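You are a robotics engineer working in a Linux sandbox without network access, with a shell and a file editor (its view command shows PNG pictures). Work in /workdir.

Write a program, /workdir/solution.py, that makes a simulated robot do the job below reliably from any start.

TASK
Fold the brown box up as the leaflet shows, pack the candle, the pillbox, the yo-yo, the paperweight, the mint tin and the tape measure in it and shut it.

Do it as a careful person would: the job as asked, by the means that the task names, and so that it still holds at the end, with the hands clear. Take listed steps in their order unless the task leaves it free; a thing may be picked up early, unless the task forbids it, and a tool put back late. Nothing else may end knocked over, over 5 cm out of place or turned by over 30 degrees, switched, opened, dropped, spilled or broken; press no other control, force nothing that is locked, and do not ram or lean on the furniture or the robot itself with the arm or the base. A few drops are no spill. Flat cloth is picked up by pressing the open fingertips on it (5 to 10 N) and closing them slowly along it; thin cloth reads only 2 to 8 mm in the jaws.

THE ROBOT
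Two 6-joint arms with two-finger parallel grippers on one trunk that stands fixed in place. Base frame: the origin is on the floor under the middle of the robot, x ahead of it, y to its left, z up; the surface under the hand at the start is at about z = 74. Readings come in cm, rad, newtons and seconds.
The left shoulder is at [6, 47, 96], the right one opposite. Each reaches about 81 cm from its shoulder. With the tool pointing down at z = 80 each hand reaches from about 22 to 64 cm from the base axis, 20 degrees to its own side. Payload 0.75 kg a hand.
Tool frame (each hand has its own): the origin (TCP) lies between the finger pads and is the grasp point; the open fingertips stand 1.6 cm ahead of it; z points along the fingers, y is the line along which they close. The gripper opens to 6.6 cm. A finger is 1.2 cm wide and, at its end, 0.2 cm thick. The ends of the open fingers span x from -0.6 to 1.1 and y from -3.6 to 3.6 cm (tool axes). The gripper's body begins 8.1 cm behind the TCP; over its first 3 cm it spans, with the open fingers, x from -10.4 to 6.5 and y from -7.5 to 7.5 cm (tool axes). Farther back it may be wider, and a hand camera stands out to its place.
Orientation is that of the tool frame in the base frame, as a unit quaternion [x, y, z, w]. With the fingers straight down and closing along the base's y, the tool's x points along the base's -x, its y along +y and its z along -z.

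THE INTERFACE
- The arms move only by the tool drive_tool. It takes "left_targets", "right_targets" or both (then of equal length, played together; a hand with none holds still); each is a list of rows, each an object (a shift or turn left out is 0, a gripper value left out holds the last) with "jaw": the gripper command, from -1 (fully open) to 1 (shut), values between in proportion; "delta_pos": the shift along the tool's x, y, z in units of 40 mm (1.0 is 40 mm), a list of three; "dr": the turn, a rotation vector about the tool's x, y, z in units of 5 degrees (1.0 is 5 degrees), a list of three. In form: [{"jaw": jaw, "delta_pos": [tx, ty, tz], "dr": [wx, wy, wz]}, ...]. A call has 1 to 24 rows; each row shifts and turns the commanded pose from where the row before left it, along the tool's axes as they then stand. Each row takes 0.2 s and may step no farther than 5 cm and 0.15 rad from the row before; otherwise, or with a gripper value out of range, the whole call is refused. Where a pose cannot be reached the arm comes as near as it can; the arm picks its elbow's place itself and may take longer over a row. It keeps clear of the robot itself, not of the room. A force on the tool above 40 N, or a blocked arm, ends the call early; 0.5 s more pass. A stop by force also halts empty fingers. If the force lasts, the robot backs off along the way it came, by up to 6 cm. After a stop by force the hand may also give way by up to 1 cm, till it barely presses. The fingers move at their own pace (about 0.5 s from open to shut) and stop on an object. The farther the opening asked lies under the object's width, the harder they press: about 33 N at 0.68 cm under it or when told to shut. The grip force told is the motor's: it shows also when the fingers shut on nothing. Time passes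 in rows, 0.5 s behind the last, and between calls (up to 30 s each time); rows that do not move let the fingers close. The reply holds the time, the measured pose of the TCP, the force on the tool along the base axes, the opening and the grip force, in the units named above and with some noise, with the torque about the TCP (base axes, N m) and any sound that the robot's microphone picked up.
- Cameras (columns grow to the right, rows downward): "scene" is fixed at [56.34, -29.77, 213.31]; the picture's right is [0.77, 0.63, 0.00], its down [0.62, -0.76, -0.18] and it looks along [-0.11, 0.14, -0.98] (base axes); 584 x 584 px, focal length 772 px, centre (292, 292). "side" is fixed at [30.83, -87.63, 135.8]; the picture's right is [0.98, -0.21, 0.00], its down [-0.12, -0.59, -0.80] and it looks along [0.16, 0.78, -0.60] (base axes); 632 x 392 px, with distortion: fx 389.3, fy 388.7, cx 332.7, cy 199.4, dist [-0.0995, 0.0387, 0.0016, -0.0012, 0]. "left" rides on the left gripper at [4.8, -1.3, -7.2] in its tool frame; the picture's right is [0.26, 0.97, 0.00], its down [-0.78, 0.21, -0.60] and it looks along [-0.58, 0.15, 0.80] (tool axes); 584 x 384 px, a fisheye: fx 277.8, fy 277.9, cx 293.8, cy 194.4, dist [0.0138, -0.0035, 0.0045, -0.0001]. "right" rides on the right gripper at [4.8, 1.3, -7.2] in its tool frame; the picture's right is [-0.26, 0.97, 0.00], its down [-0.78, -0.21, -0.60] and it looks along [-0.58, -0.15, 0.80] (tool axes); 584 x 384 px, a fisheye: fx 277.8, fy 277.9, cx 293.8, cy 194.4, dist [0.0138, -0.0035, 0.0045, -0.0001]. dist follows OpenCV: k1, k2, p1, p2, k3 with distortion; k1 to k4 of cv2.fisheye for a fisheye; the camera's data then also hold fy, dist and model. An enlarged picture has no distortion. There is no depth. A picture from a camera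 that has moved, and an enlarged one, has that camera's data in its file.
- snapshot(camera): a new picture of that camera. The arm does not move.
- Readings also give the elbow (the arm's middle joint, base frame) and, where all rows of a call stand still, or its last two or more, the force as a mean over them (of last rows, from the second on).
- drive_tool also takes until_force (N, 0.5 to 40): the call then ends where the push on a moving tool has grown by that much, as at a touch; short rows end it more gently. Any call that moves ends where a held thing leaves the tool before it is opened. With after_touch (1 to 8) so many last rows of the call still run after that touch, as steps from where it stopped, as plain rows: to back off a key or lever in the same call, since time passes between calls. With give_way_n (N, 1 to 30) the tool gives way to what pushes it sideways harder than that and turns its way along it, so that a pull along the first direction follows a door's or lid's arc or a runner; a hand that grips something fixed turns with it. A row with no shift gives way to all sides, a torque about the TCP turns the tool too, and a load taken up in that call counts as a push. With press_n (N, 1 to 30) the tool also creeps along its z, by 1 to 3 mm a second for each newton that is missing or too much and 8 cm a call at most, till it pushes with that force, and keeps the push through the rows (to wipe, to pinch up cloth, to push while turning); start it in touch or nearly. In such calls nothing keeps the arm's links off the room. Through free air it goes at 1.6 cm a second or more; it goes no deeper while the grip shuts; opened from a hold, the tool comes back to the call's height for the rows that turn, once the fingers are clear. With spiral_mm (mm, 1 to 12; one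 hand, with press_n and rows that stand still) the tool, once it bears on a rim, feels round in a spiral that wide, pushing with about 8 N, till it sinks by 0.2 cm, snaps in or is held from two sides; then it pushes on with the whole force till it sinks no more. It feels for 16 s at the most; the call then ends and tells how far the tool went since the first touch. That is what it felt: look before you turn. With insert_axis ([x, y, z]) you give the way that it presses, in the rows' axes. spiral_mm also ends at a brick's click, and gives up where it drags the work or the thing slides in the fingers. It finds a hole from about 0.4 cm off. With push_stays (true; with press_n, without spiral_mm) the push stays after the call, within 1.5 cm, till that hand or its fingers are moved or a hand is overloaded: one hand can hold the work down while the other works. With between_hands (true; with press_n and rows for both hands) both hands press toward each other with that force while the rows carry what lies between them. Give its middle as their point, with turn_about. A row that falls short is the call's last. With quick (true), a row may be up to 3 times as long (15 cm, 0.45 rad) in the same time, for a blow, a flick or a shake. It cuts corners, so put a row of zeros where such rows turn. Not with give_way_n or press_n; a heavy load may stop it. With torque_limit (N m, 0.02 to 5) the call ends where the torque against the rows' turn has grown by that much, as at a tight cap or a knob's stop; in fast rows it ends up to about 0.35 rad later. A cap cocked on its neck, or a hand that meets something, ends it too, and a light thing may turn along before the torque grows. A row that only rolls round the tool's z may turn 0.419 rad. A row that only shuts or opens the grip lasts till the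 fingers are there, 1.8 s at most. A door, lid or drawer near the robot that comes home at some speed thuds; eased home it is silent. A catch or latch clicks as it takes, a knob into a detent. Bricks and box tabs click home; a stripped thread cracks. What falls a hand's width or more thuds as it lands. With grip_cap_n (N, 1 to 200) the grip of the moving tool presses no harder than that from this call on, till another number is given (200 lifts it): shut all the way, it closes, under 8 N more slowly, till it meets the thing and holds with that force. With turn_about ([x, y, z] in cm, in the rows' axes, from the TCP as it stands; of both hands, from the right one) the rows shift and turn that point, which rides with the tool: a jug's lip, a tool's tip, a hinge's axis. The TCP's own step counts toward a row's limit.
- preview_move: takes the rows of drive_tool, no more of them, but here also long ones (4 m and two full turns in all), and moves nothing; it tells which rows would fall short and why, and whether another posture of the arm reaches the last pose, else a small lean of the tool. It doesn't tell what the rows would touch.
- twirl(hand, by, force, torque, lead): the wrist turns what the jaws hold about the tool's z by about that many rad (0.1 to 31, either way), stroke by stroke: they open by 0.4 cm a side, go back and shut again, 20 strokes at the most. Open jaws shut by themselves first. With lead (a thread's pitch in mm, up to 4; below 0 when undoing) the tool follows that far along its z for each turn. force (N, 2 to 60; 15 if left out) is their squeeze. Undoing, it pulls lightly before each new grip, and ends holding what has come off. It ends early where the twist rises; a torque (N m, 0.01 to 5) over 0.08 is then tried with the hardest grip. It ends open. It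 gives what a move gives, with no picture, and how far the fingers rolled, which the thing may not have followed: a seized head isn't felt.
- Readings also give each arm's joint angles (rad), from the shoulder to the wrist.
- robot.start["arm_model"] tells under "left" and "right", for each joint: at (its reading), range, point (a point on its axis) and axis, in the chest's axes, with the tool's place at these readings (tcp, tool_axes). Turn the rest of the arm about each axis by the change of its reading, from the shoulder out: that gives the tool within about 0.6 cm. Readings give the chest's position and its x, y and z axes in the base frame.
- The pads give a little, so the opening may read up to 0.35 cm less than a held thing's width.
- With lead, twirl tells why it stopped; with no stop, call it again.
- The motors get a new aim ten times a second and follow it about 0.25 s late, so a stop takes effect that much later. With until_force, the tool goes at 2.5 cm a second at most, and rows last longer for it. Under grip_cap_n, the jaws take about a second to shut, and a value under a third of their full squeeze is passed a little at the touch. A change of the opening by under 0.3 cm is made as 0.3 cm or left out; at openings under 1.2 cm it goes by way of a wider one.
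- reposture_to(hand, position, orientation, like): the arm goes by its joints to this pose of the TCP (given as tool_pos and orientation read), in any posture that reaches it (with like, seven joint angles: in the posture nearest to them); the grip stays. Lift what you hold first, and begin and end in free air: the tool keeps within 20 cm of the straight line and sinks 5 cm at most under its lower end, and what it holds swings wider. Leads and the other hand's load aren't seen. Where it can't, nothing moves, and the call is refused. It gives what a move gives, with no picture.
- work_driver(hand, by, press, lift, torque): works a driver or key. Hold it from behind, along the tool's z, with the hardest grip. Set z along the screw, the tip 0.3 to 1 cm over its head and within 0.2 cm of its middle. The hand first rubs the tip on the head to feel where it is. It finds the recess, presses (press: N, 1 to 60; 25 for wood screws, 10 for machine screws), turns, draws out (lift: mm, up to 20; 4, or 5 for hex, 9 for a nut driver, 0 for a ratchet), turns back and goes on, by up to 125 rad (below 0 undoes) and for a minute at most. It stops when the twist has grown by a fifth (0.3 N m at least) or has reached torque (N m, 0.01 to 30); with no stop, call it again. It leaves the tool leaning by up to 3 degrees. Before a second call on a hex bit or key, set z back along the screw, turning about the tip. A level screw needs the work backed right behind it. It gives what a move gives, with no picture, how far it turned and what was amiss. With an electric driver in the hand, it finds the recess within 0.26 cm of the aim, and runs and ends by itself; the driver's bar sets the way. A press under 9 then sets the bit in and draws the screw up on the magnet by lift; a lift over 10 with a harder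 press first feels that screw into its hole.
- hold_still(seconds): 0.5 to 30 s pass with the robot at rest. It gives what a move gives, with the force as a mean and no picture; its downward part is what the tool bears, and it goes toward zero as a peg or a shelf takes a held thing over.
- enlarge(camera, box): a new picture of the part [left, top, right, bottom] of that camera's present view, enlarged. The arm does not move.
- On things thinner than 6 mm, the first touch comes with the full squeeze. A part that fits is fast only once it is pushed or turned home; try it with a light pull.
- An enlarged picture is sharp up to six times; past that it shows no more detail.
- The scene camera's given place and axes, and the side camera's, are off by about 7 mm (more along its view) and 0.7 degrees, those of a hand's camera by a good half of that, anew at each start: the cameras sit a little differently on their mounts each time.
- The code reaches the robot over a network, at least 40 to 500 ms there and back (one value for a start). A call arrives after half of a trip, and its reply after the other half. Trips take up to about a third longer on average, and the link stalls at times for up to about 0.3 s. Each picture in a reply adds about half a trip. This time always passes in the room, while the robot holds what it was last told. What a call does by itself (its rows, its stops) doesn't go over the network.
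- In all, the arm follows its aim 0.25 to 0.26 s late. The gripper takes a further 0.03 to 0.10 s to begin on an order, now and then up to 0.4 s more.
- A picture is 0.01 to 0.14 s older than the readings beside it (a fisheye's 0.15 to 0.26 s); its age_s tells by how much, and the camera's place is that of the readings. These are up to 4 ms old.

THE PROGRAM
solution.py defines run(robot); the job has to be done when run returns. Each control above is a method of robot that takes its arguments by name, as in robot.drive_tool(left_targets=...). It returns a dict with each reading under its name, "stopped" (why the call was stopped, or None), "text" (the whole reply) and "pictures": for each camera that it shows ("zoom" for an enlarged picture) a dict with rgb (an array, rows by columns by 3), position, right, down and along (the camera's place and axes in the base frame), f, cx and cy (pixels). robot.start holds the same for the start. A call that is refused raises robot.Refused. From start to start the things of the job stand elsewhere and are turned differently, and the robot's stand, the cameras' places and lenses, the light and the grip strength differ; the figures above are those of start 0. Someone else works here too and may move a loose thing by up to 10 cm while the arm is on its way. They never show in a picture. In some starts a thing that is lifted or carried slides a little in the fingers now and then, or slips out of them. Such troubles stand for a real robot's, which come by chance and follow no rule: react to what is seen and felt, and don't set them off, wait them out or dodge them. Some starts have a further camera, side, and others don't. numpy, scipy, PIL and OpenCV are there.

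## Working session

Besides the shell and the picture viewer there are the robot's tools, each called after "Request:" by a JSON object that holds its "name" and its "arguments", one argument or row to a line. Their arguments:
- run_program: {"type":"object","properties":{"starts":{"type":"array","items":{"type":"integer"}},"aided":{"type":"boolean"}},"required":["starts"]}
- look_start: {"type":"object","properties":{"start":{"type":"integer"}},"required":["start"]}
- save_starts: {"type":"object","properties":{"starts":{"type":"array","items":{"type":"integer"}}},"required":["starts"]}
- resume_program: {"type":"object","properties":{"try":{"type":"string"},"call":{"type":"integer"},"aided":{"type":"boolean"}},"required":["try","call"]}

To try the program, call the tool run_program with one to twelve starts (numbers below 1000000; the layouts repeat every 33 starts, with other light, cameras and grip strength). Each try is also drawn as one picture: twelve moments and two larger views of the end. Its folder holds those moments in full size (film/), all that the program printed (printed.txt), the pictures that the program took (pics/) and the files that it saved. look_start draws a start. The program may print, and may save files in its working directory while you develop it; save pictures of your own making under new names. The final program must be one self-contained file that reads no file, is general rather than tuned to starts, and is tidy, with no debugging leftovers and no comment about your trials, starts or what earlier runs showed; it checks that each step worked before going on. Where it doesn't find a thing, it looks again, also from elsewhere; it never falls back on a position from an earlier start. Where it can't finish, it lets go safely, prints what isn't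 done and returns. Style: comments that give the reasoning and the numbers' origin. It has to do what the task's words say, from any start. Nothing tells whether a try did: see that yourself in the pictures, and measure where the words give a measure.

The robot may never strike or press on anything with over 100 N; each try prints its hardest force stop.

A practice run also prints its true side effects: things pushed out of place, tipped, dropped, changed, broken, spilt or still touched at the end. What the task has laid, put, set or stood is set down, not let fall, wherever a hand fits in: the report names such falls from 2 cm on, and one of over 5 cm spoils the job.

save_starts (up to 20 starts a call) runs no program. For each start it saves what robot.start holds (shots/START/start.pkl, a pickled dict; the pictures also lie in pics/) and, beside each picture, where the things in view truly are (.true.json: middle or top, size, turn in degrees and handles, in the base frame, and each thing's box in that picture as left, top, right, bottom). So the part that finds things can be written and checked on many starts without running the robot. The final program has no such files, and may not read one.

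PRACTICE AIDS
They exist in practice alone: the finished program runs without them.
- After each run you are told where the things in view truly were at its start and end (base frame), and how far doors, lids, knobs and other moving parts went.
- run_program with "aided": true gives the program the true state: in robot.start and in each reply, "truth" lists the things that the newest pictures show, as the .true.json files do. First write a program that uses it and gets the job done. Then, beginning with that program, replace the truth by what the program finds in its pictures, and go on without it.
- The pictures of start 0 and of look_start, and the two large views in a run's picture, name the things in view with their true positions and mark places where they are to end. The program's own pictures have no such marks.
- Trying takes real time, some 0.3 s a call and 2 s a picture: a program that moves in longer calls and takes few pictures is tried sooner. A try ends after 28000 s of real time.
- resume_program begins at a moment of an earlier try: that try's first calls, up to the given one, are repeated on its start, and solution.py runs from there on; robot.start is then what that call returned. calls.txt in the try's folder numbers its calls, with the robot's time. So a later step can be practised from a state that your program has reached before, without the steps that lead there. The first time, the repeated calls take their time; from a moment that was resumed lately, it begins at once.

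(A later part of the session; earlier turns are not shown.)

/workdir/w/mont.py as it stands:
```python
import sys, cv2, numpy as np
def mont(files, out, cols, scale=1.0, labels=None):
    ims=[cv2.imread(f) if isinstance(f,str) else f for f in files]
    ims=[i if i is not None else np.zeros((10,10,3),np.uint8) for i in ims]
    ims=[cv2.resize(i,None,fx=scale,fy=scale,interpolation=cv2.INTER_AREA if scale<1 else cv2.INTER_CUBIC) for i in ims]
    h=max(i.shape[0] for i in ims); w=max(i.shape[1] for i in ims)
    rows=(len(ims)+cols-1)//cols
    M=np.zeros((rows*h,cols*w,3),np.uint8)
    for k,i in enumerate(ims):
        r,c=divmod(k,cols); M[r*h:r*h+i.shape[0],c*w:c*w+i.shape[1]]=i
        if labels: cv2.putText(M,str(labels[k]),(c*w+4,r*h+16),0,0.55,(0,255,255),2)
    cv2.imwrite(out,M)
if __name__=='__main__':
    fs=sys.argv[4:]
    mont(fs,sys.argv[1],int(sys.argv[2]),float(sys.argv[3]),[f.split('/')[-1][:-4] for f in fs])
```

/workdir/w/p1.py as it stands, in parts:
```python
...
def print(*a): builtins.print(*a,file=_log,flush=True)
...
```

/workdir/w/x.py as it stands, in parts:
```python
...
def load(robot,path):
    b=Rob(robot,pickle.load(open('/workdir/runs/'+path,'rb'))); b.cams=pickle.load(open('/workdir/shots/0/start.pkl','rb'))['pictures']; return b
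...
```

```bash
cd /workdir; cat w/p3.py w/vis1.py w/e2.py; sed -n 1,147p w/lib1.py
```

```text
def rest4(b): return {k:v for k,v in b.angles().items() if 'front' not in k and k not in('wall top','inner wall')}
def lpin(b,at,F=22):
    h='left'; R=tool(-UP,V(-1,0,0)); p=lambda dz:easy(h,b.W(V(*at,dz+TIP),R),b.W(V(*at,dz)),1.08)
    b.jaw[h]=jw(3); b.jmove({h:p(9)},grip_cap_n=200); b.move({h:p(.4)},step=1.5); print('lpin',p(0)[1][:,0],b.bear(h,F))
def lidpt(s,be,ga,n=0):
    a,c=rad(be),rad(be+ga); y=-8.65-4.57*np.cos(a)-s*np.cos(c)-n*np.sin(c); z=.15+4.57*np.sin(a)+s*np.sin(c)-n*np.cos(c); return V(0,y,z)
def pusher(b,P,pitch):
    p=rad(pitch); z=V(0,np.sin(p),-np.cos(p)); R=tool(z,V(1,0,0)); return b.W(P-z*TIP-R[:,0]*.3,R)
def back_up(b,top=55):
    h='right'; fresh(b); lpin(b,(-3,3)); H=V(0,-8.65,.15); G=V(0,-29.4,1.8)
    def pose(be,dz=0):
        Q=rx(-rad(be)); z=Q@rx(-rad(5))@-UP; return b.W(H+Q@(G-H)-z*(TIP+dz),tool(z,V(0,1,0)))
    print('q',[ik(h,*pose(a)).round(2) for a in(0,25,top)],pose(0)[1][:,0])
    b.jaw[h]=jw(3); b.jmove({h:pose(0,7)}); b.move({h:pose(0)}); b.settle([h],.15,2); b.grip(h,0,grip_cap_n=12)
    for a in range(0,top-5,28):
        b.play({h:[pose(x) for x in np.linspace(a,min(a+28,top),8)[1:]]}); b.pic('scene'); t=b.truebox(); print(a+28,rest4(b),b.B(t[:3]).round(1),b.r[h+'_width'])
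    b.play({h:[pose(x) for x in np.linspace(top,27,7)[1:]]}); b.grip(h,3,grip_cap_n=200); b.move({h:pose(27,6)}); b.pic('scene'); print('rest',rest4(b)); b.mark('lifted')
    be=ang(b,'back wall'); b.jaw[h]=jw(4); E=lidpt(16.3,be,0)
    b.jmove({h:pusher(b,E+V(0,-5,5),55)}); b.move({h:pusher(b,E+V(0,-3,-3),60)}); b.move({h:pusher(b,E+V(0,.7,-3),60)})
    for a in (be+5,45,60,75,88):
        b.move({h:pusher(b,lidpt(13,a,0,.5),60 if a<70 else 50)},step=1.5); b.pic('scene'); print(a,rest4(b))
    b.pic('side',tag='b')
    for a in (70,50,38): b.move({h:pusher(b,lidpt(13,a,0,.5),60)})
    b.move({h:pusher(b,lidpt(13,38,0,.5)+V(0,-7,0),55)}); b.move({h:pusher(b,lidpt(13,38,0,.5)+V(0,-8,10),20)})
    b.press('left',0); up(b,'left',12); fresh(b); print('rest',rest4(b))
ITEMS=('candle','pillbox','yo-yo','paperweight','mint tin','tape measure')
def hand_at(P,c,pitch):
    z=rotv(c*rad(pitch))@-UP; R=tool(z,c); return P-z*TIP+UP*.6*abs(np.sin(rad(pitch))),R
def transfer(b,h,name,P,yaw):
    b.pic('scene'); t=b.truth[name]; A=V(*t['centre'][:2],t['foot_top_z'][0]+.3); sz=t['size']; a0=rad(t['yaw'])+(0 if sz[0]<=sz[1] else np.pi/2); w=min(sz[:2])
    rnd=sz[0]==sz[1]; best=None
    for pitch in (0,8,-8,15,-15,22,-22):
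        for a in (np.arange(12)*np.pi/6 if rnd else a0+V(0,np.pi)):
            for e in (yaw,yaw+np.pi):
                ps=[hand_at(Q+UP*dz,V(np.cos(x),np.sin(x),0),pitch) for Q,x in((A,a),(P,e)) for dz in(0,7)]
                if path_ok(h,ps):
                    c=abs(pitch)/10+sum(abs(ik(h,*p)[5]) for p in ps)/4
                    if best is None or c<best[0]: best=c,ps,pitch
    if best is None: return False
    a,a1,p,p1=best[1]; b.jaw[h]=-1; b.jmove({h:a1},grip_cap_n=200); b.move({h:(a[0]+UP*2.5,a[1])}); b.settle([h],.12,2); b.move({h:a}); b.grip(h,0,grip_cap_n=15); w1=b.r[h+'_width']
    b.move({h:a1}); b.jmove({h:p1}); b.move({h:(p[0]+UP*1.5,p[1])}); b.settle([h],.12,2); b.move({h:(p[0]-UP*.1,p[1])},step=.6); e=b.err(h); b.grip(h,min(w1+.9,6.6),grip_cap_n=200); b.move({h:p1}); b.pic('scene')
    print(name,h,'pitch',best[2],'w',w,w1,'err',e,'at',b.B(V(*b.truth[name]['centre'])),'want',b.B(P)); return True
def ear_home(b,sx,tilt=20):
    h='right'; z=V(0,np.sin(rad(tilt)),-np.cos(rad(tilt))); R=tool(z,V(1,0,0)); name=EAR[sx,-1]
    P=lambda a,y,zz,w,j=None:b.W(V(sx*(10.15-a+w/2),y,zz)-z*TIP,R)+(jw(w if j is None else j),)
    b.jaw[h]=jw(4.5); b.jmove({h:P(2.6,-12,8,4.5)[:2]},grip_cap_n=200); b.move({h:P(2.6,-12,1.8,4.5)[:2]}); b.settle([h],.15,2)
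    L=[]
    def note(): b.pic('scene'); L.append(f"{ang(b,name):.0f} w{b.r[h+'_width']} f{b.r[h+'_finger_force']}")
    b.move({h:P(2.6,-7,1.8,4.5)[:2]},step=1); note()
    b.play({h:[P(2.6+(.2-2.6)*k,-7+.6*k,1.8,4.5+(.4-4.5)*k) for k in np.linspace(0,1,7)[1:]]},grip_cap_n=15); b.grip(h,0); note()
    b.play({h:[P(2.6+(.2-2.6)*k,-7+.6*k,1.8,4.5+(.4-4.5)*k) for k in np.linspace(1,0,7)[1:]]+[P(2.6,y,1.8,4.5) for y in(-7.7,-8.4,-9,-9.5,-10,-10.5)]}); up(b,h,10); note(); print(name,L,b.B(b.truebox()[:3]))
def back_up(b,top=55):
    h='right'; H=V(0,-8.65,.15); G=V(0,-29.4,1.8)
    def pose(be,dz=0):
        Q=rx(-rad(be)); z=Q@rx(-rad(5))@-UP; return b.W(H+Q@(G-H)-z*(TIP+dz),tool(z,V(0,1,0)))
    b.jaw[h]=jw(3); b.jmove({h:pose(0,7)}); b.move({h:pose(0)}); b.settle([h],.15,2); b.grip(h,0,grip_cap_n=12)
    for a in range(0,top-5,14):
        b.play({h:[pose(x) for x in np.linspace(a,min(a+14,top),5)[1:]]}); b.pic('scene'); t=b.truebox(); print(a+14,rest4(b),b.B(t[:3]).round(1),b.r[h+'_width'],b.B(V(*b.truth['brown box lid']['centre'])))
    b.play({h:[pose(x) for x in np.linspace(top,27,7)[1:]]}); b.grip(h,3,grip_cap_n=200); b.move({h:pose(27,6)}); b.pic('scene'); print('rest',rest4(b),b.B(V(*b.truth['brown box lid']['centre']))); b.mark('lifted')
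def beta(b):
    p=b.B(V(*b.truth['brown box lid']['pivot'])-b.Rb()@b.tb); return round(deg(np.arctan2(p[2]-.15,-8.65-p[1])))
def lidst(b,tag):
    b.pic('scene'); t=b.truebox(); a=b.angles(); print(tag,'be',beta(b),{k:a.get(k) for k in('lid','lid flap','-lid wing','+lid wing','-back ear')},(b.B(t[:3])-b.tb)[:2].round(1),round(deg(t[3]-b.box[3])),'tilt',b.truth['brown box'].get('tilt'),b.r['right_width'],b.r['right_ft_force'])
def wing_up(b,sx=1,top=93):
    h='right'; H=V(0,-8.65,.15); G=V(9.66*sx,-13.22-9,1.7)
    def pose(be,dz=0):
        Q=rx(-rad(be)); z=rx(-rad(-25+be*.65))@-UP; return b.W(H+Q@(G-H)-z*(TIP+dz),tool(z,V(1,0,0)))
    print([ik(h,*pose(a)).round(2) for a in(0,30,60,top)])
    b.jaw[h]=jw(3); b.jmove({h:pose(0,7)}); b.move({h:pose(0)}); b.settle([h],.15,2); b.grip(h,0,grip_cap_n=10)
    for a in range(0,top-5,31):
        b.play({h:[pose(x) for x in np.linspace(a,min(a+31,top),8)[1:]]}); lidst(b,a+31)
    b.play({h:[pose(x) for x in np.linspace(top,42,12)[1:]]}); b.grip(h,3,grip_cap_n=200); b.move({h:pose(42,7)}); lidst(b,'rest')
def transfer(b,h,name,P,yaw):
    b.pic('scene'); t=b.truth[name]; A=V(*t['centre'][:2],t['foot_top_z'][0]+.3); sz=t['size']; a0=rad(t['yaw'])+(0 if sz[0]<=sz[1] else np.pi/2); w=min(sz[:2])
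    rnd=sz[0]==sz[1]; best=None
    for pitch in (0,8,-8,15,-15,22,-22):
        for a in (np.arange(12)*np.pi/6 if rnd else a0+V(0,np.pi)):
            for e in (yaw,yaw+np.pi):
                ps=[hand_at(Q+UP*dz,V(np.cos(x),np.sin(x),0),pitch) for Q,x in((A,a),(P,e)) for dz in(0,7)]
                if path_ok(h,ps):
                    c=abs(pitch)/10+sum(abs(ik(h,*p)[5]) for p in ps)/4
                    if best is None or c<best[0]: best=c,ps,pitch
    if best is None: return False
    a,a1,p,p1=best[1]; b.jaw[h]=-1; b.jmove({h:a1},grip_cap_n=200); b.move({h:(a[0]+UP*2.5,a[1])}); b.settle([h],.12,2); b.move({h:a}); b.grip(h,0,grip_cap_n=15); w1=b.r[h+'_width']
    b.move({h:a1}); b.jmove({h:p1}); b.move({h:(p[0]+UP*1.5,p[1])}); b.settle([h],.12,2); b.move({h:(p[0]-UP*.1,p[1])},step=.6); e=b.err(h); b.grip(h,min(w1+.8,6.6),grip_cap_n=200); b.move({h:p1}); b.jmove({h:PARK[h]}); b.pic('scene')
    print(name,h,'pitch',best[2],'w',w,w1,'err',e,'at',b.B(V(*b.truth[name]['centre'])),'want',b.B(P)); return True
PARK={'left':(V(33,22,90),DOWN),'right':(V(30,-20,96),DOWN)}
def pusher(b,s,be,ga,n=0,d=(0,0,0),x=0):
    th=be+ga; p=rad(np.clip(180-th,25,55)); z=V(0,np.sin(p),-np.cos(p)); R=tool(z,V(1,0,0)); N=V(0,np.sin(rad(th)),np.cos(rad(th)))
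    return b.W(lidpt(s,be,ga,n+.15+.48*abs(R[:,0]@N))+V(x,0,0)+d-z*TIP-R[:,0]*.28,R)
def shut(b):
    h='right'; fresh(b); be=beta(b); b.jaw[h]=jw(4); S=14
    b.jmove({h:pusher(b,S,be,0,1.5,(0,-7,9))},grip_cap_n=200); b.move({h:pusher(b,S,be,0,1.5,(0,-7,0))}); b.move({h:pusher(b,S,be,0,1.5)}); lidst(b,'at')
    key=[(be,0),(55,4),(88,10),(89,30),(89,55),(87,70),(83,79),(79,85),(79,88),(80,92),(86,92),(90,90)]
    for (a,c),(a1,c1) in zip(key,key[1:]):
        n=int(abs(a1+c1-a-c)/5)+2; b.play({h:[pusher(b,S,a+(a1-a)*k/n,c+(c1-c)*k/n) for k in range(1,n+1)]}); lidst(b,f'{a1},{c1} {b.err(h).round(1)}')
        if c1 in(79,88): b.zoom('side',b.W(V(0,5,5)),20,'c')
    for F in(15,22): print(b.bear(h,F)); lidst(b,'pressed')
    b.press(h,0); b.move({h:pusher(b,S,90,90,3)},step=.5); lidst(b,'off'); up(b,h,16); b.jmove(PARK); lidst(b,'end'); b.zoom('side',b.W(V(0,0,3)),20,'c')
def guide(b,x=-2,y=8.25,F=18,t=30):
    h='left'; z=V(0,-np.sin(rad(t)),-np.cos(rad(t))); R=tool(z,V(-1,0,0)); p=lambda dz:b.W(V(x,y,4.8+dz)-z*TIP+R[:,0]*.2,R)
    b.jaw[h]=jw(3); b.jmove({h:p(5)},grip_cap_n=200); b.move({h:p(.6)}); b.settle([h],.08,4); b.move({h:p(0)},step=.3); print('guide',R[:,0],ik(h,*p(0)),b.bear(h,F),b.err(h))
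def shut(b):
    h='right'; fresh(b); be=beta(b); b.jaw[h]=jw(4); S=12.5; guide(b)
    P=lambda *a:pusher(b,*a,x=2)
    b.jmove({h:P(14,be,0,1.5,(0,-7,9))},grip_cap_n=200); b.move({h:P(14,be,0,1.5,(0,-7,0))}); b.move({h:P(S,be,0,2.5)}); lidst(b,'at')
    key=[(be,0),(55,4),(88,10),(89,30),(89,55),(88,70),(87,75),(86,79),(86,83),(87,86)]
    for (a,c),(a1,c1) in zip(key,key[1:]):
        n=int(abs(a1+c1-a-c)/5)+2; b.play({h:[P(S,a+(a1-a)*k/n,c+(c1-c)*k/n) for k in range(1,n+1)]})
        if c1 in(55,70): b.settle([h],.15,2)
        lidst(b,f'{a1},{c1} {b.err(h).round(1)}')
        if c1 in(79,83): b.zoom('side',b.W(V(0,5,5)),20,'c')
        if c1==83: b.press('left',0); p,R=b.goal['left']; b.move({'left':(p+b.Rb()@V(0,4,3),R)}); lidst(b,'left off')
    b.mark('down'); return P
def probes(b,P):
    h='right'; S=12.5
    def peek(tag):
        b.press(h,0); b.move({h:P(S,90,90,1.5)},step=.5); lidst(b,'   after '+tag); b.move({h:P(S,90,89)},step=.5)
    for g in(87,88,89,90): b.move({h:P(S,90,g)}); b.settle([h],.1,2); b.robot.hold_still(seconds=1.5); lidst(b,f'dwell{g} {b.err(h)}')
    peek('dwell'); b.move({h:P(S,90,91)}); print(b.bear(h,33)); lidst(b,'hard'); peek('hard')
    b.move({h:P(S,90,91)}); print(b.bear(h,20)); b.move({h:P(S+.6,90,91)},step=.2); lidst(b,'fwd'); peek('fwd')
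def set_flap(b,k,to):
    h='right'; name,C,o,L=FL[k]; b.pic('scene'); a0=ang(b,name); sg=-1 if k!='wing-' else 1
    if k=='tuck': sg=-1
    b.jaw[h]=jw(3); b.jmove({h:gpose(b,C,o,a0,8,sg)},grip_cap_n=200); b.move({h:gpose(b,C,o,a0,1.8,sg)}); b.settle([h],.15,2); b.grip(h,0)
    groll(b,h,C,o,1.8,sg,a0,to); b.pic('scene'); m=ang(b,name); groll(b,h,C,o,1.8,sg,to,to+28); b.grip(h,3); up(b,h,10); b.pic('scene'); print(k,a0,'to',m,'rest',ang(b,name))
def fit_flat(cam,pos,R,dbg=None):
    img=cam.img.astype(np.float32); B=cv2.GaussianBlur(img[...,0]-img[...,2],(0,0),.8); G=img.mean(2)
    dark=cv2.morphologyEx((cv2.GaussianBlur(G,(0,0),1)<55).astype(np.uint8),cv2.MORPH_OPEN,np.ones((7,7),np.uint8)); dark=cv2.dilate(dark,np.ones((9,9),np.uint8))
    m=~EDGES['crease']; P=np.c_[EDGES['p'][m],np.full(m.sum(),CARD)]; T=np.c_[EDGES['t'][m],np.zeros(m.sum())]; N=np.c_[EDGES['n'][m],np.zeros(m.sum())]
    h,w=B.shape; p0,R0=pos,R
    for rad in (40,40,30,20,14,9,6,4,3,3,3):
        uv=cam.project(P,pos,R); t=cam.project(P+T*.01,pos,R)-uv; t/=np.linalg.norm(t,axis=1)[:,None]; n=np.c_[-t[:,1],t[:,0]]
        n*=np.sign(((cam.project(P+N*.01,pos,R)-uv)*n).sum(1))[:,None]
        ok=(uv[:,0]>2)&(uv[:,0]<w-3)&(uv[:,1]>2)&(uv[:,1]<h-3)&(((P-pos)@R)[:,2]>0)
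        ds=np.arange(-rad-1,rad+1.1,.5); S=(uv[:,None]+n[:,None]*ds[None,:,None]).astype(np.float32)
        pr=cv2.remap(B,S[...,0],S[...,1],cv2.INTER_LINEAR,borderMode=cv2.BORDER_REPLICATE); dk=cv2.remap(dark,S[...,0],S[...,1],cv2.INTER_NEAREST,borderValue=1)
        g=(pr[:,:-4]-pr[:,4:])*(dk[:,2:-2]==0); d=ds[2:-2]
        k=(np.minimum(g,25)*np.exp(-.5*(d/rad)**2)+g*.1).argmax(1); i=np.arange(len(k))
        ww=np.clip(g-g[i,k][:,None]*.5,0,None)*(abs(d[None]-d[k][:,None])<=2.5); off=(ww*d).sum(1)/(ww.sum(1)+1e-9); ok&=(g[i,k]>10)&(dk[i,k]==0)&(dk[i,k+4]==0)
        tgt=uv+n*off[:,None]
        for _ in range(3):
            f=lambda x:((cam.project(P[ok],pos+x[:3],rotv(x[3:])@R)-tgt[ok])*n[ok]).sum(1)
            r=f(np.zeros(6)); J=np.array([(f(e*1e-4)-r)/1e-4 for e in np.eye(6)]).T; sg=max(.4,rad/6); W=1/(1+(r/sg)**2)/sg**2/4
            Pr=np.diag([1,1,1,200,200,200.]); H=J.T@(J*W[:,None])+Pr
            x=-np.linalg.solve(H,J.T@(W*r)+Pr@np.r_[pos-p0,logm(R@R0.T)]); pos=pos+x[:3]; R=rotv(x[3:])@R
    if dbg is not None:
        for u,o in zip(cam.project(P,pos,R),ok): cv2.circle(dbg,(int(u[0]*16),int(u[1]*16)),12,(0,255,0) if o else (0,0,255),-1,shift=4)
    return pos,R,(abs(r)<1).sum(),np.median(abs(r)),np.linalg.inv(H)
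def aimcam(h,p,tgt,roll):
    pass
def run(robot):
    b=Rob(robot); b.box=b.truebox(); b.cams=robot.start['pictures']
    b.jaw={'left':-1,'right':-1}
    b.jmove({'left':(V(32,30.,98),DOWN)})
    for h,L in (('right',[((36,-15,92),0,(0,0)),((38,-20,86),-1.2,(0,0)),((44,-10,85),-.6,(.4,.2)),((42,-18,85),1.2,(.3,-.3)),((46,-8,86),2.2,(-.1,.4)),((36,-8,84),1.0,(-.3,.2)),((36,-25,84),.2,(.2,-.4)),((48,-20,84),2.4,(.4,0))]),
                ('left',[((38,8,92),0,(0,-.2)),((40,2,86),-1.0,(.2,-.3)),((42,-4,86),-.6,(.4,-.5)),((38,4,85),-2.2,(.3,-.1)),((40,-6,86),-1.6,(.1,-.6)),((34,0,85),.6,(-.1,-.4)),((44,4,85),1.2,(.4,-.3)),((46,2,85),-2.4,(.5,-.3))])):
        for p,roll,(tx,ty) in L:
            R=rotv(V(ty,-tx,0))@rz(roll)@DOWN
            if not reach_ok(h,V(*p),R): print('skip',p); continue
            b.jmove({h:(V(*p),R)}); e0=b.err(h); b.settle([h]); n,med=b.look_flat(h); e1=b.err(h); rms=b.calibrate()
            print(h,e0,e1,'bias',b.bias[h]*1000,n,round(med,2),'rms %.2f'%rms,np.degrees(b.off[h]),b.mount[h][:3],b.box[:3],np.degrees(b.box[3]).round(2))
            b.goal[h]=b.pose(h); b.bias[h]*=.5
        if h=='right': b.jmove({h:(V(34,-36,92),DOWN)})
    b.jmove({'left':(V(34,20,92),DOWN)})
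    b.mark('cal')
    h='right'
    b.jmove({h:(V(36,-30,86),DOWN)}); b.zoom('side',b.pose(h)[0]+[0,0,3],13,'f')
    b.jmove({h:(V(36,-30,86),rz(1.4)@DOWN)}); b.zoom('side',b.pose(h)[0]+[0,0,3],13,'f')
    b.grip(h,0); b.zoom('side',b.pose(h)[0]+[0,0,3],13,'f'); b.zoom('side',b.pose(h)[0]+[0,0,8],30,'f'); b.pic(h,tag='f'); b.pic(h,[230,90,370,230],tag='f')
    b.save()
import pickle
from scipy.optimize import least_squares
np.set_printoptions(precision=2,suppress=True,linewidth=200)
DOWN=np.diag([-1.,1,-1]); V=lambda *a: np.array(a,float)
def rotv(v): return Rot.from_rotvec(v).as_matrix()
def logm(R): return Rot.from_matrix(R).as_rotvec()
def unit(v): v=np.array(v,float); return v/np.linalg.norm(v)
def tool(z,y):
    z=unit(z); y=np.array(y,float); y=unit(y-z*(y@z)); return np.c_[np.cross(y,z),y,z]
def grav(h,q):
    p,R,P,A=chain(h,q); g=np.array([0,0,-9.81])
    masses=[(.8,P[1]+(P[2]-P[1])*.7,1),(.32,P[2]+(P[4]-P[2])*.35,2),(.41,P[2]+(P[4]-P[2])*.85,3),(.12,P[4]+R[:,2]*4.5,4),(.6,P[4]+R@[-1.2,0,9.5],5)]
    return np.array([sum(A[i]@np.cross((c-P[i])/100,m*g) for m,c,j in masses if j>=i) for i in range(6)])
def band(h,q):
    g=grav(h,q)
    mid=V(-.5,-3-2.6*(g[1]-6.6),-1,0,0,0)/1000; half=V(2,12.5,6,4,3,5)/1000
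    return mid,half
SOFT=V(6,2.5,2.5,10,14,40)/1000
def reach_ok(h,p,R,m=.05):
    q=ik(h,p,R); return q is not None and (q>LIM[:,0]+m).all() and (q<LIM[:,1]-m).all() and q[2]>.4
class Rob:
    def __init__(s,robot,state=None):
        s.robot=robot; s.r=robot.start; s.log=[]; s.truth={}; s.pics=[]; s.views=[]; s.said=set(); s.push={h:np.zeros(3) for h in SG}
        s.cmd={h:s.meas(h) for h in SG}; s.jaw={h:None for h in SG}
        s.off={h:np.zeros(6) for h in SG}; s.mount={h:np.zeros(6) for h in SG}; s.box=np.zeros(4); s.way={h:np.zeros(6) for h in SG}; s.bias={h:np.zeros(6) for h in SG}
        s.goal={h:s.pose(h) for h in SG}; s.ncall=0
        if state: s.__dict__.update(state)
        s.see(robot.start)
        for h in SG:
            if s.bias[h].ndim==1: s.bias[h]=np.zeros((2,6))
    def mark(s,name):
        st={k:getattr(s,k) for k in ('cmd','jaw','off','mount','box','way','bias','goal','views','truth','ncall','push')}
        pickle.dump(st,open(f'state_{name}.pkl','wb')); print('MARK',name,s.ncall)
    def see(s,r):
        for x in r.get('truth',[]): s.truth[x['name']]=x
    def meas(s,h): return np.array(s.r[h+'_tool_pos']),Rot.from_quat(s.r[h+'_orientation']).as_matrix()
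    def q(s,h): return six(s.r[h+'_joint angles'])
    def pose(s,h):
        q=s.q(h); p,R=fk(h,q+s.off[h]); return p+s.meas(h)[0]-fk(h,q)[0],R
    def Rb(s): return rz(s.box[3])
    def W(s,p,R=None):
        P=s.box[:3]+s.Rb()@np.array(p,float); return P if R is None else (P,s.Rb()@R)
    def B(s,p): return s.Rb().T@(p-s.box[:3])
    def truebox(s):
        t=s.truth['brown box']; return V(*t['centre'][:2],74,np.radians((t['yaw']+360)%360-180))
    def aims(s,h,poses):
        out=[]; qd=ik(h,*s.goal[h])
        for P,Q,*jaw in poses:
            q=ik(h,P,Q)
            if q is None: raise ValueError(f'{h} cannot reach {P}')
            if qd is not None: s.way[h]=np.clip(s.way[h]+(q-qd)/.002,-1,1)
            qd=q; s.goal[h]=(P,Q); mid,half=band(h,q)
            give=SOFT*(jac(h,q)[:3].T@s.push[h])/100
            s.way[h][1]=np.clip(s.way[h][1]+4*give[1]/half[1],-1,1) if abs(give[1])<half[1]/2 else np.sign(give[1])
            if jaw: s.jaw[h]=jaw[0]
            out.append((*fk(h,q-s.off[h]+mid+half*s.way[h]+s.bias[h].mean(0)+(s.bias[h][1]-s.bias[h][0])/2*s.way[h]+give),s.jaw[h]))
        return out
    def play(s,paths,**kw):
        aims={h:s.aims(h,v) for h,v in paths.items()}; rows={h:[] for h in paths}; k=3 if kw.get('quick') else 1
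        for j in range(len(next(iter(aims.values())))):
            n=max(int(max(np.linalg.norm(a[j][0]-s.cmd[h][0])/4.5,np.linalg.norm(logm(s.cmd[h][1].T@a[j][1]))/.148)/k)+1 for h,a in aims.items())
            for h,a in aims.items():
                P,Q,jaw=a[j]; p,R=s.cmd[h]; w=logm(R.T@Q)/n
                for m in range(n):
                    row={'delta_pos':list((R@rotv(w*m)).T@(P-p)/4/n),'dr':list(w/np.radians(5))}
                    if jaw is not None: row['jaw']=float(jaw)
                    rows[h].append(row)
                s.cmd[h]=(P,Q)
        for i in range(0,len(next(iter(rows.values()))),24):
            s.r=s.robot.drive_tool(**{h+'_targets':v[i:i+24] for h,v in rows.items()},**kw); s.see(s.r); s.ncall+=1
            s.log.append(dict(cmd=dict(s.cmd),goal=dict(s.goal),r={k:v for k,v in s.r.items() if k not in('truth','pictures')}))
            for l in s.r['text'].split('\n'):
                if l.strip() and not l.startswith(('left_','right_','time_s','chest','left joints','right joints')) and l not in s.said: print('  !',l[:230]); s.said.add(l if 'click' not in l and 'thud' not in l else '')
            if 'out of reach' in s.r['text']: raise ValueError('short')
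            if s.r['stopped']:
                print('STOP',s.r['stopped'])
                for h in paths: s.cmd[h]=s.meas(h); s.goal[h]=s.pose(h); s.push[h]=np.zeros(3)
                return False
        return True
    def move(s,goals,step=2.5,turn=.09,still=0,**kw):
        n=1
        for h,(P,Q) in goals.items():
            p,R=s.goal[h]; n=max(n,int(np.ceil(np.linalg.norm(P-p)/step)),int(np.ceil(np.linalg.norm(logm(R.T@Q))/turn)))
        paths={}
        for h,(P,Q) in goals.items():
            p,R=s.goal[h]; w=logm(R.T@Q)
            paths[h]=[(p+(np.array(P)-p)*k/n,R@rotv(w*k/n)) for k in list(range(1,n+1))+[n]*still]
        return s.play(paths,**kw)
    def jmove(s,goals,**kw):
        paths={}; n=1; qs={h:(ik(h,*s.goal[h]),ik(h,*g)) for h,g in goals.items()}
        for a,b in qs.values(): n=max(n,int(np.ceil(abs(b-a)[:3].sum()/.045)),int(np.ceil(abs(b-a).sum()/.11)))
        return s.play({h:[fk(h,a+(b-a)*k/n) for k in range(1,n+1)] for h,(a,b) in qs.items()},**kw)
    def press(s,h,N,n=2):
        F0=s.push[h]; ok=True
        s.push[h]=V(0,0,-N); return s.play({h:[s.goal[h]]*n})
    def bear(s,h,F):
        s.push[h]=V(0,0,-max(F-18,4)); s.play({h:[s.goal[h]]*2}); o=[s.r[h+'_ft_force'][2]]
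        for _ in range(3):
            e=F-s.r[h+'_ft_force'][2]
            if e<2.5: break
            s.push[h]=s.push[h]-V(0,0,min(e,15)*.9); s.play({h:[s.goal[h]]*2}); o.append(s.r[h+'_ft_force'][2])
        return f'bear{np.round(o)}:{-s.push[h][2]:.0f}'
    def err(s,h): return s.pose(h)[0]-s.goal[h][0]
    def settle(s,hands,tol=.08,n=5):
        for _ in range(n):
            todo=[h for h in hands if np.linalg.norm(s.err(h))>tol]
            if not todo: break
            for h in todo:
                e=ik(h,*s.goal[h])-ik(h,*s.pose(h)); big=abs(e)>V(1,1,1,3,3,6)/1000
                rev=big&(np.sign(e)!=np.sign(s.way[h]))
                s.way[h][rev]=np.sign(e[rev])*.6
                s.bias[h][(e>0).astype(int),np.arange(6)]+=np.where(big&~rev,e,0)
            s.play({h:[s.goal[h]] for h in todo})
    def grip(s,h,width,**kw):
        s.jaw[h]=float(np.clip(1-2*width/6.6,-1,1)); s.play({h:[s.goal[h]]*3},**kw)
    def pic(s,cam,box=None,tag=''):
        r=s.robot.snapshot(camera=cam) if box is None else s.robot.enlarge(camera=cam,box=[int(b) for b in box])
        s.see(r); p=r['pictures'][cam if box is None else 'zoom']; s.ncall+=1
        s.pics.append(dict(cam=cam,tag=tag,p=p,box=s.box.copy(),off=dict(s.off),mount=dict(s.mount),r={k:v for k,v in s.r.items() if k not in('truth','pictures')},truth=dict(s.truth)))
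        if tag: cv2.imwrite(f'p{len(s.pics):02d}_{tag}.png',p['rgb'][...,::-1])
        return p
    def zoom(s,cam,P,cm=12,tag='z'):
        c=Cam(s.cams[cam]); uv=c.project(P); r=max(cm/2*c.f/np.linalg.norm(P-c.pos),20); h,w=c.img.shape[:2]
        return s.pic(cam,[max(0,uv[0]-r*w/h),max(0,uv[1]-r),min(w,uv[0]+r*w/h),min(h,uv[1]+r)],tag)
    def save(s): pickle.dump(dict(log=s.log,pics=s.pics),open('log.pkl','wb'))
    def angles(s): return {n[10:].replace('right ','-').replace('left ','+'):x['now'] for n,x in s.truth.items() if 'now' in x and abs(x['now'])>.5}
    def tell(s,tag,h):
        t=s.truth['brown box']
        print(tag,'goal',s.B(s.goal[h][0]),'err',s.Rb().T@s.err(h),'F',s.r[h+'_ft_force'],'w',s.r[h+'_width'],s.r[h+'_finger_force'],s.angles(),t['centre'],t['yaw'],t.get('tilt'))
    # calibration
    def campose(s,h,q,cp,cR,off,mount):
        p0,R0=fk(h,q); p,R=fk(h,q+off); return p+R@(R0.T@(cp-p0)+mount[:3]),R@rotv(mount[3:])@R0.T@cR
    def look_flat(s,h):
        cam=Cam(s.pic(h)); q=s.q(h); pos,R=s.campose(h,q,cam.pos,cam.R,s.off[h],s.mount[h])
        pos,R,n,med,C=fit_flat(cam,s.B(pos),s.Rb().T@R)
        if n>60 and med<.4: s.views.append((h,q,cam.pos,cam.R,pos,R,np.linalg.cholesky(np.linalg.inv(C+np.diag([.06**2]*3+[.004**2]*3))).T))
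        return n,med
    def calibrate(s):
        b0=s.box.copy()
        def unpack(x): return {'right':x[:6],'left':x[6:12]},{'right':x[12:18],'left':x[18:24]},x[24:]
        def res(x):
            off,mount,box=unpack(x); Rb=rz(box[3]); o=[]
            for h,q,cp,cR,pos,R,Wt in s.views:
                p,Q=s.campose(h,q,cp,cR,off[h],mount[h]); o.append(Wt@np.r_[Rb.T@(p-box[:3])-pos,logm(Rb.T@Q@R.T)])
            return np.r_[np.ravel(o),x[:12]/np.tile([.015,.015,.015,.04,.04,.04],2),x[12:24]/np.tile([.7,.7,.7,.01,.01,.01],2),(box-b0)/[2,2,.02,.05]]
        r=least_squares(res,np.r_[s.off['right'],s.off['left'],s.mount['right'],s.mount['left'],s.box]); s.off,s.mount,s.box=unpack(r.x)
        return np.sqrt(np.mean(r.fun[:-28]**2))
```

```bash
cd /workdir
cat w/mk.sh w/last.sh w/t3.py; python3 - <<'E'
import json,glob,pickle
for s in range(20):
    t=json.load(open(glob.glob(f'/workdir/shots/{s}/pics/*scene.true.json')[0]))['things']
    print(s,[(x['name'],x.get('foot_top_z')) for x in t if x['name'] in('brown box','board','cutting board')][:2], end='; ')
t=json.load(open(glob.glob(f'/workdir/shots/0/pics/*scene.true.json')[0]))['things']
for x in t: print(x)
E
```

```text
#!/bin/bash
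cd /workdir; cat w/kin.py w/lib1.py w/vis0.py w/vis1.py "$@" > solution.py
#!/bin/bash
cd /workdir; d=$(ls -d runs/* | tail -1); date; echo $d; tail -1 $d/calls.txt | cut -c1-80; ls $d/p*_*.png >/dev/null 2>&1 && python3 w/mont.py w/m.png ${1:-3} ${2:-.8} $d/p*_*.png; cat $d/out.txt | cut -c1-${3:-420}
import pickle,json,glob,sys,time
for f in 'a_geo b_arms c_box d_cam f_room'.split(): exec(open(f's/{f}.py').read())
sys.path.insert(0,'w'); from mont import mont
ims=[];L=[];rooms={}
for s in range(20):
    st=pickle.load(open(f'shots/{s}/start.pkl','rb')); c=Camera(st['pictures']['scene']); t0=time.time()
    T={t['name']:t for t in json.load(open(glob.glob(f'shots/{s}/pics/*scene.true.json')[0]))['things']}
    b=T['brown box']; B,sc=find_box(c,Box((42,-15,74),0),np.arange(-180,180,3)); t1=time.time()
    r=Room([c],B); print(s,round(sc,2),B.origin[:2]-b['centre'][:2],round((B.yaw-b['yaw'])%360-180,1),round(t1-t0,1),round(time.time()-t1,1))
    v=r.grid.view(c,74)[...,::-1]*.7; v[...,2]+=np.clip(r.height,0,12)*10; v[...,1]+=(r.support>0)*40; v[...,0]+=(r.height>12)*80
    ims.append(np.clip(v,0,255).astype(np.uint8)[::-1,::-1].transpose(1,0,2).copy())
mont(ims,'w/m.png',5,1,list(range(20)))
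0 [('brown box', [74.0, 74.3])]; 1 [('brown box', [74.0, 74.3])]; 2 [('brown box', [74.0, 74.3])]; 3 [('brown box', [74.0, 74.3])]; 4 [('brown box', [74.0, 74.3])]; 5 [('brown box', [74.0, 74.3])]; 6 [('brown box', [74.0, 74.3])]; 7 [('brown box', [74.0, 74.3])]; 8 [('brown box', [74.0, 74.3])]; 9 [('brown box', [74.0, 74.3])]; 10 [('brown box', [74.0, 74.3])]; 11 [('brown box', [74.0, 74.3])]; 12 [('brown box', [74.0, 74.3])]; 13 [('brown box', [74.0, 74.3])]; 14 [('brown box', [74.0, 74.3])]; 15 [('brown box', [74.0, 74.3])]; 16 [('brown box', [74.0, 74.3])]; 17 [('brown box', [74.0, 74.3])]; 18 [('brown box', [74.0, 74.3])]; 19 [('brown box', [74.0, 74.3])]; {'name': 'brown box', 'centre': [41.4, -15.2, 74.1], 'size': [20.3, 17.3, 0.3], 'yaw': -172.0, 'tilt': 0, 'foot_top_z': [74.0, 74.3], 'box': [207, 252, 353, 392]}
{'name': 'candle', 'centre': [34.2, 22.2, 76.2], 'size': [4.6, 4.6, 2.6], 'yaw': -90.0, 'tilt': 0, 'foot_top_z': [74.9, 77.5], 'box': [366, 128, 392, 156]}
{'name': 'brown box inside', 'top': [41.5, -15.3, 74.3], 'size': [17.6, 13.6], 'yaw': -172.0}
{'name': 'pillbox', 'centre': [34.2, 13.2, 75.8], 'size': [3.9, 3.9, 1.8], 'yaw': -90.0, 'tilt': 0, 'foot_top_z': [74.9, 76.7], 'box': [338, 167, 359, 190]}
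{'name': 'yo-yo', 'centre': [43.2, 22.1, 76.2], 'size': [5.0, 5.0, 2.6], 'yaw': -90.0, 'tilt': 0, 'foot_top_z': [74.9, 77.5], 'box': [403, 157, 432, 186]}
{'name': 'paperweight', 'centre': [43.2, 13.1, 75.9], 'size': [5.2, 4.5, 2.0], 'yaw': -90.0, 'tilt': 0, 'foot_top_z': [74.9, 76.9], 'box': [372, 194, 401, 222]}
{'name': 'mint tin', 'centre': [52.2, 22.1, 75.7], 'size': [4.2, 5.6, 1.7], 'yaw': -90.0, 'tilt': 0, 'foot_top_z': [74.9, 76.6], 'box': [437, 185, 474, 221]}
{'name': 'tape measure', 'centre': [51.9, 13.1, 75.7], 'size': [5.0, 5.5, 1.7], 'yaw': -90.0, 'tilt': 0, 'foot_top_z': [74.9, 76.6], 'box': [411, 225, 439, 253]}
{'name': 'blue kit board', 'centre': [43.2, 17.6, 74.4], 'size': [19.0, 28.0, 0.9], 'yaw': -90.0, 'tilt': 0, 'foot_top_z': [74.0, 74.9], 'box': [327, 110, 492, 278]}
{'name': 'brown box right front ear', 'centre': [27.7, -5.7, 74.1], 'handles': [[27.8, -3.5, 74.1]], 'moves': 'turns', 'axis': [0.99, 0.13, 0.0], 'pivot': [28.0, -8.6, 74.1], 'now': -0.0, 'shut_open': [90.0, 0.0], 'box': [238, 219, 273, 253]}
{'name': 'brown box wall top', 'centre': [39.7, -1.8, 74.1], 'moves': 'turns', 'axis': [0.99, 0.13, 0.0], 'pivot': [39.7, -2.1, 74.1], 'now': -0.0, 'shut_open': [90.0, 0.0], 'box': [273, 230, 366, 289]}
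{'name': 'brown box front wall', 'centre': [40.0, -4.3, 74.1], 'moves': 'turns', 'axis': [0.99, 0.13, 0.0], 'pivot': [40.3, -6.6, 74.1], 'now': -0.0, 'shut_open': [90.0, 0.0], 'box': [259, 231, 367, 310]}
{'name': 'brown box inner wall', 'centre': [39.3, 0.8, 74.1], 'handles': [[39.1, 2.2, 74.1]], 'moves': 'turns', 'axis': [0.99, 0.13, 0.0], 'pivot': [39.6, -1.4, 74.1], 'now': 0.0, 'shut_open': [90.0, 0.0], 'box': [275, 212, 377, 286]}
{'name': 'brown box right side', 'centre': [29.1, -16.8, 74.1], 'moves': 'turns', 'axis': [-0.13, 0.99, 0.0], 'pivot': [31.4, -16.5, 74.1], 'now': 0.0, 'shut_open': [90.0, 0.0], 'box': [187, 241, 258, 330]}
{'name': 'brown box left front ear', 'centre': [52.3, -2.4, 74.1], 'handles': [[51.0, -0.4, 74.1]], 'moves': 'turns', 'axis': [0.99, 0.13, 0.0], 'pivot': [52.7, -5.3, 74.1], 'now': -0.0, 'shut_open': [90.0, 0.0], 'box': [354, 286, 385, 324]}
{'name': 'brown box right back ear', 'centre': [30.6, -27.6, 74.1], 'handles': [[31.3, -29.4, 74.1]], 'moves': 'turns', 'axis': [-0.99, -0.13, 0.0], 'pivot': [30.2, -25.1, 74.1], 'now': 0.0, 'shut_open': [90.0, 0.0], 'box': [177, 318, 206, 354]}
```

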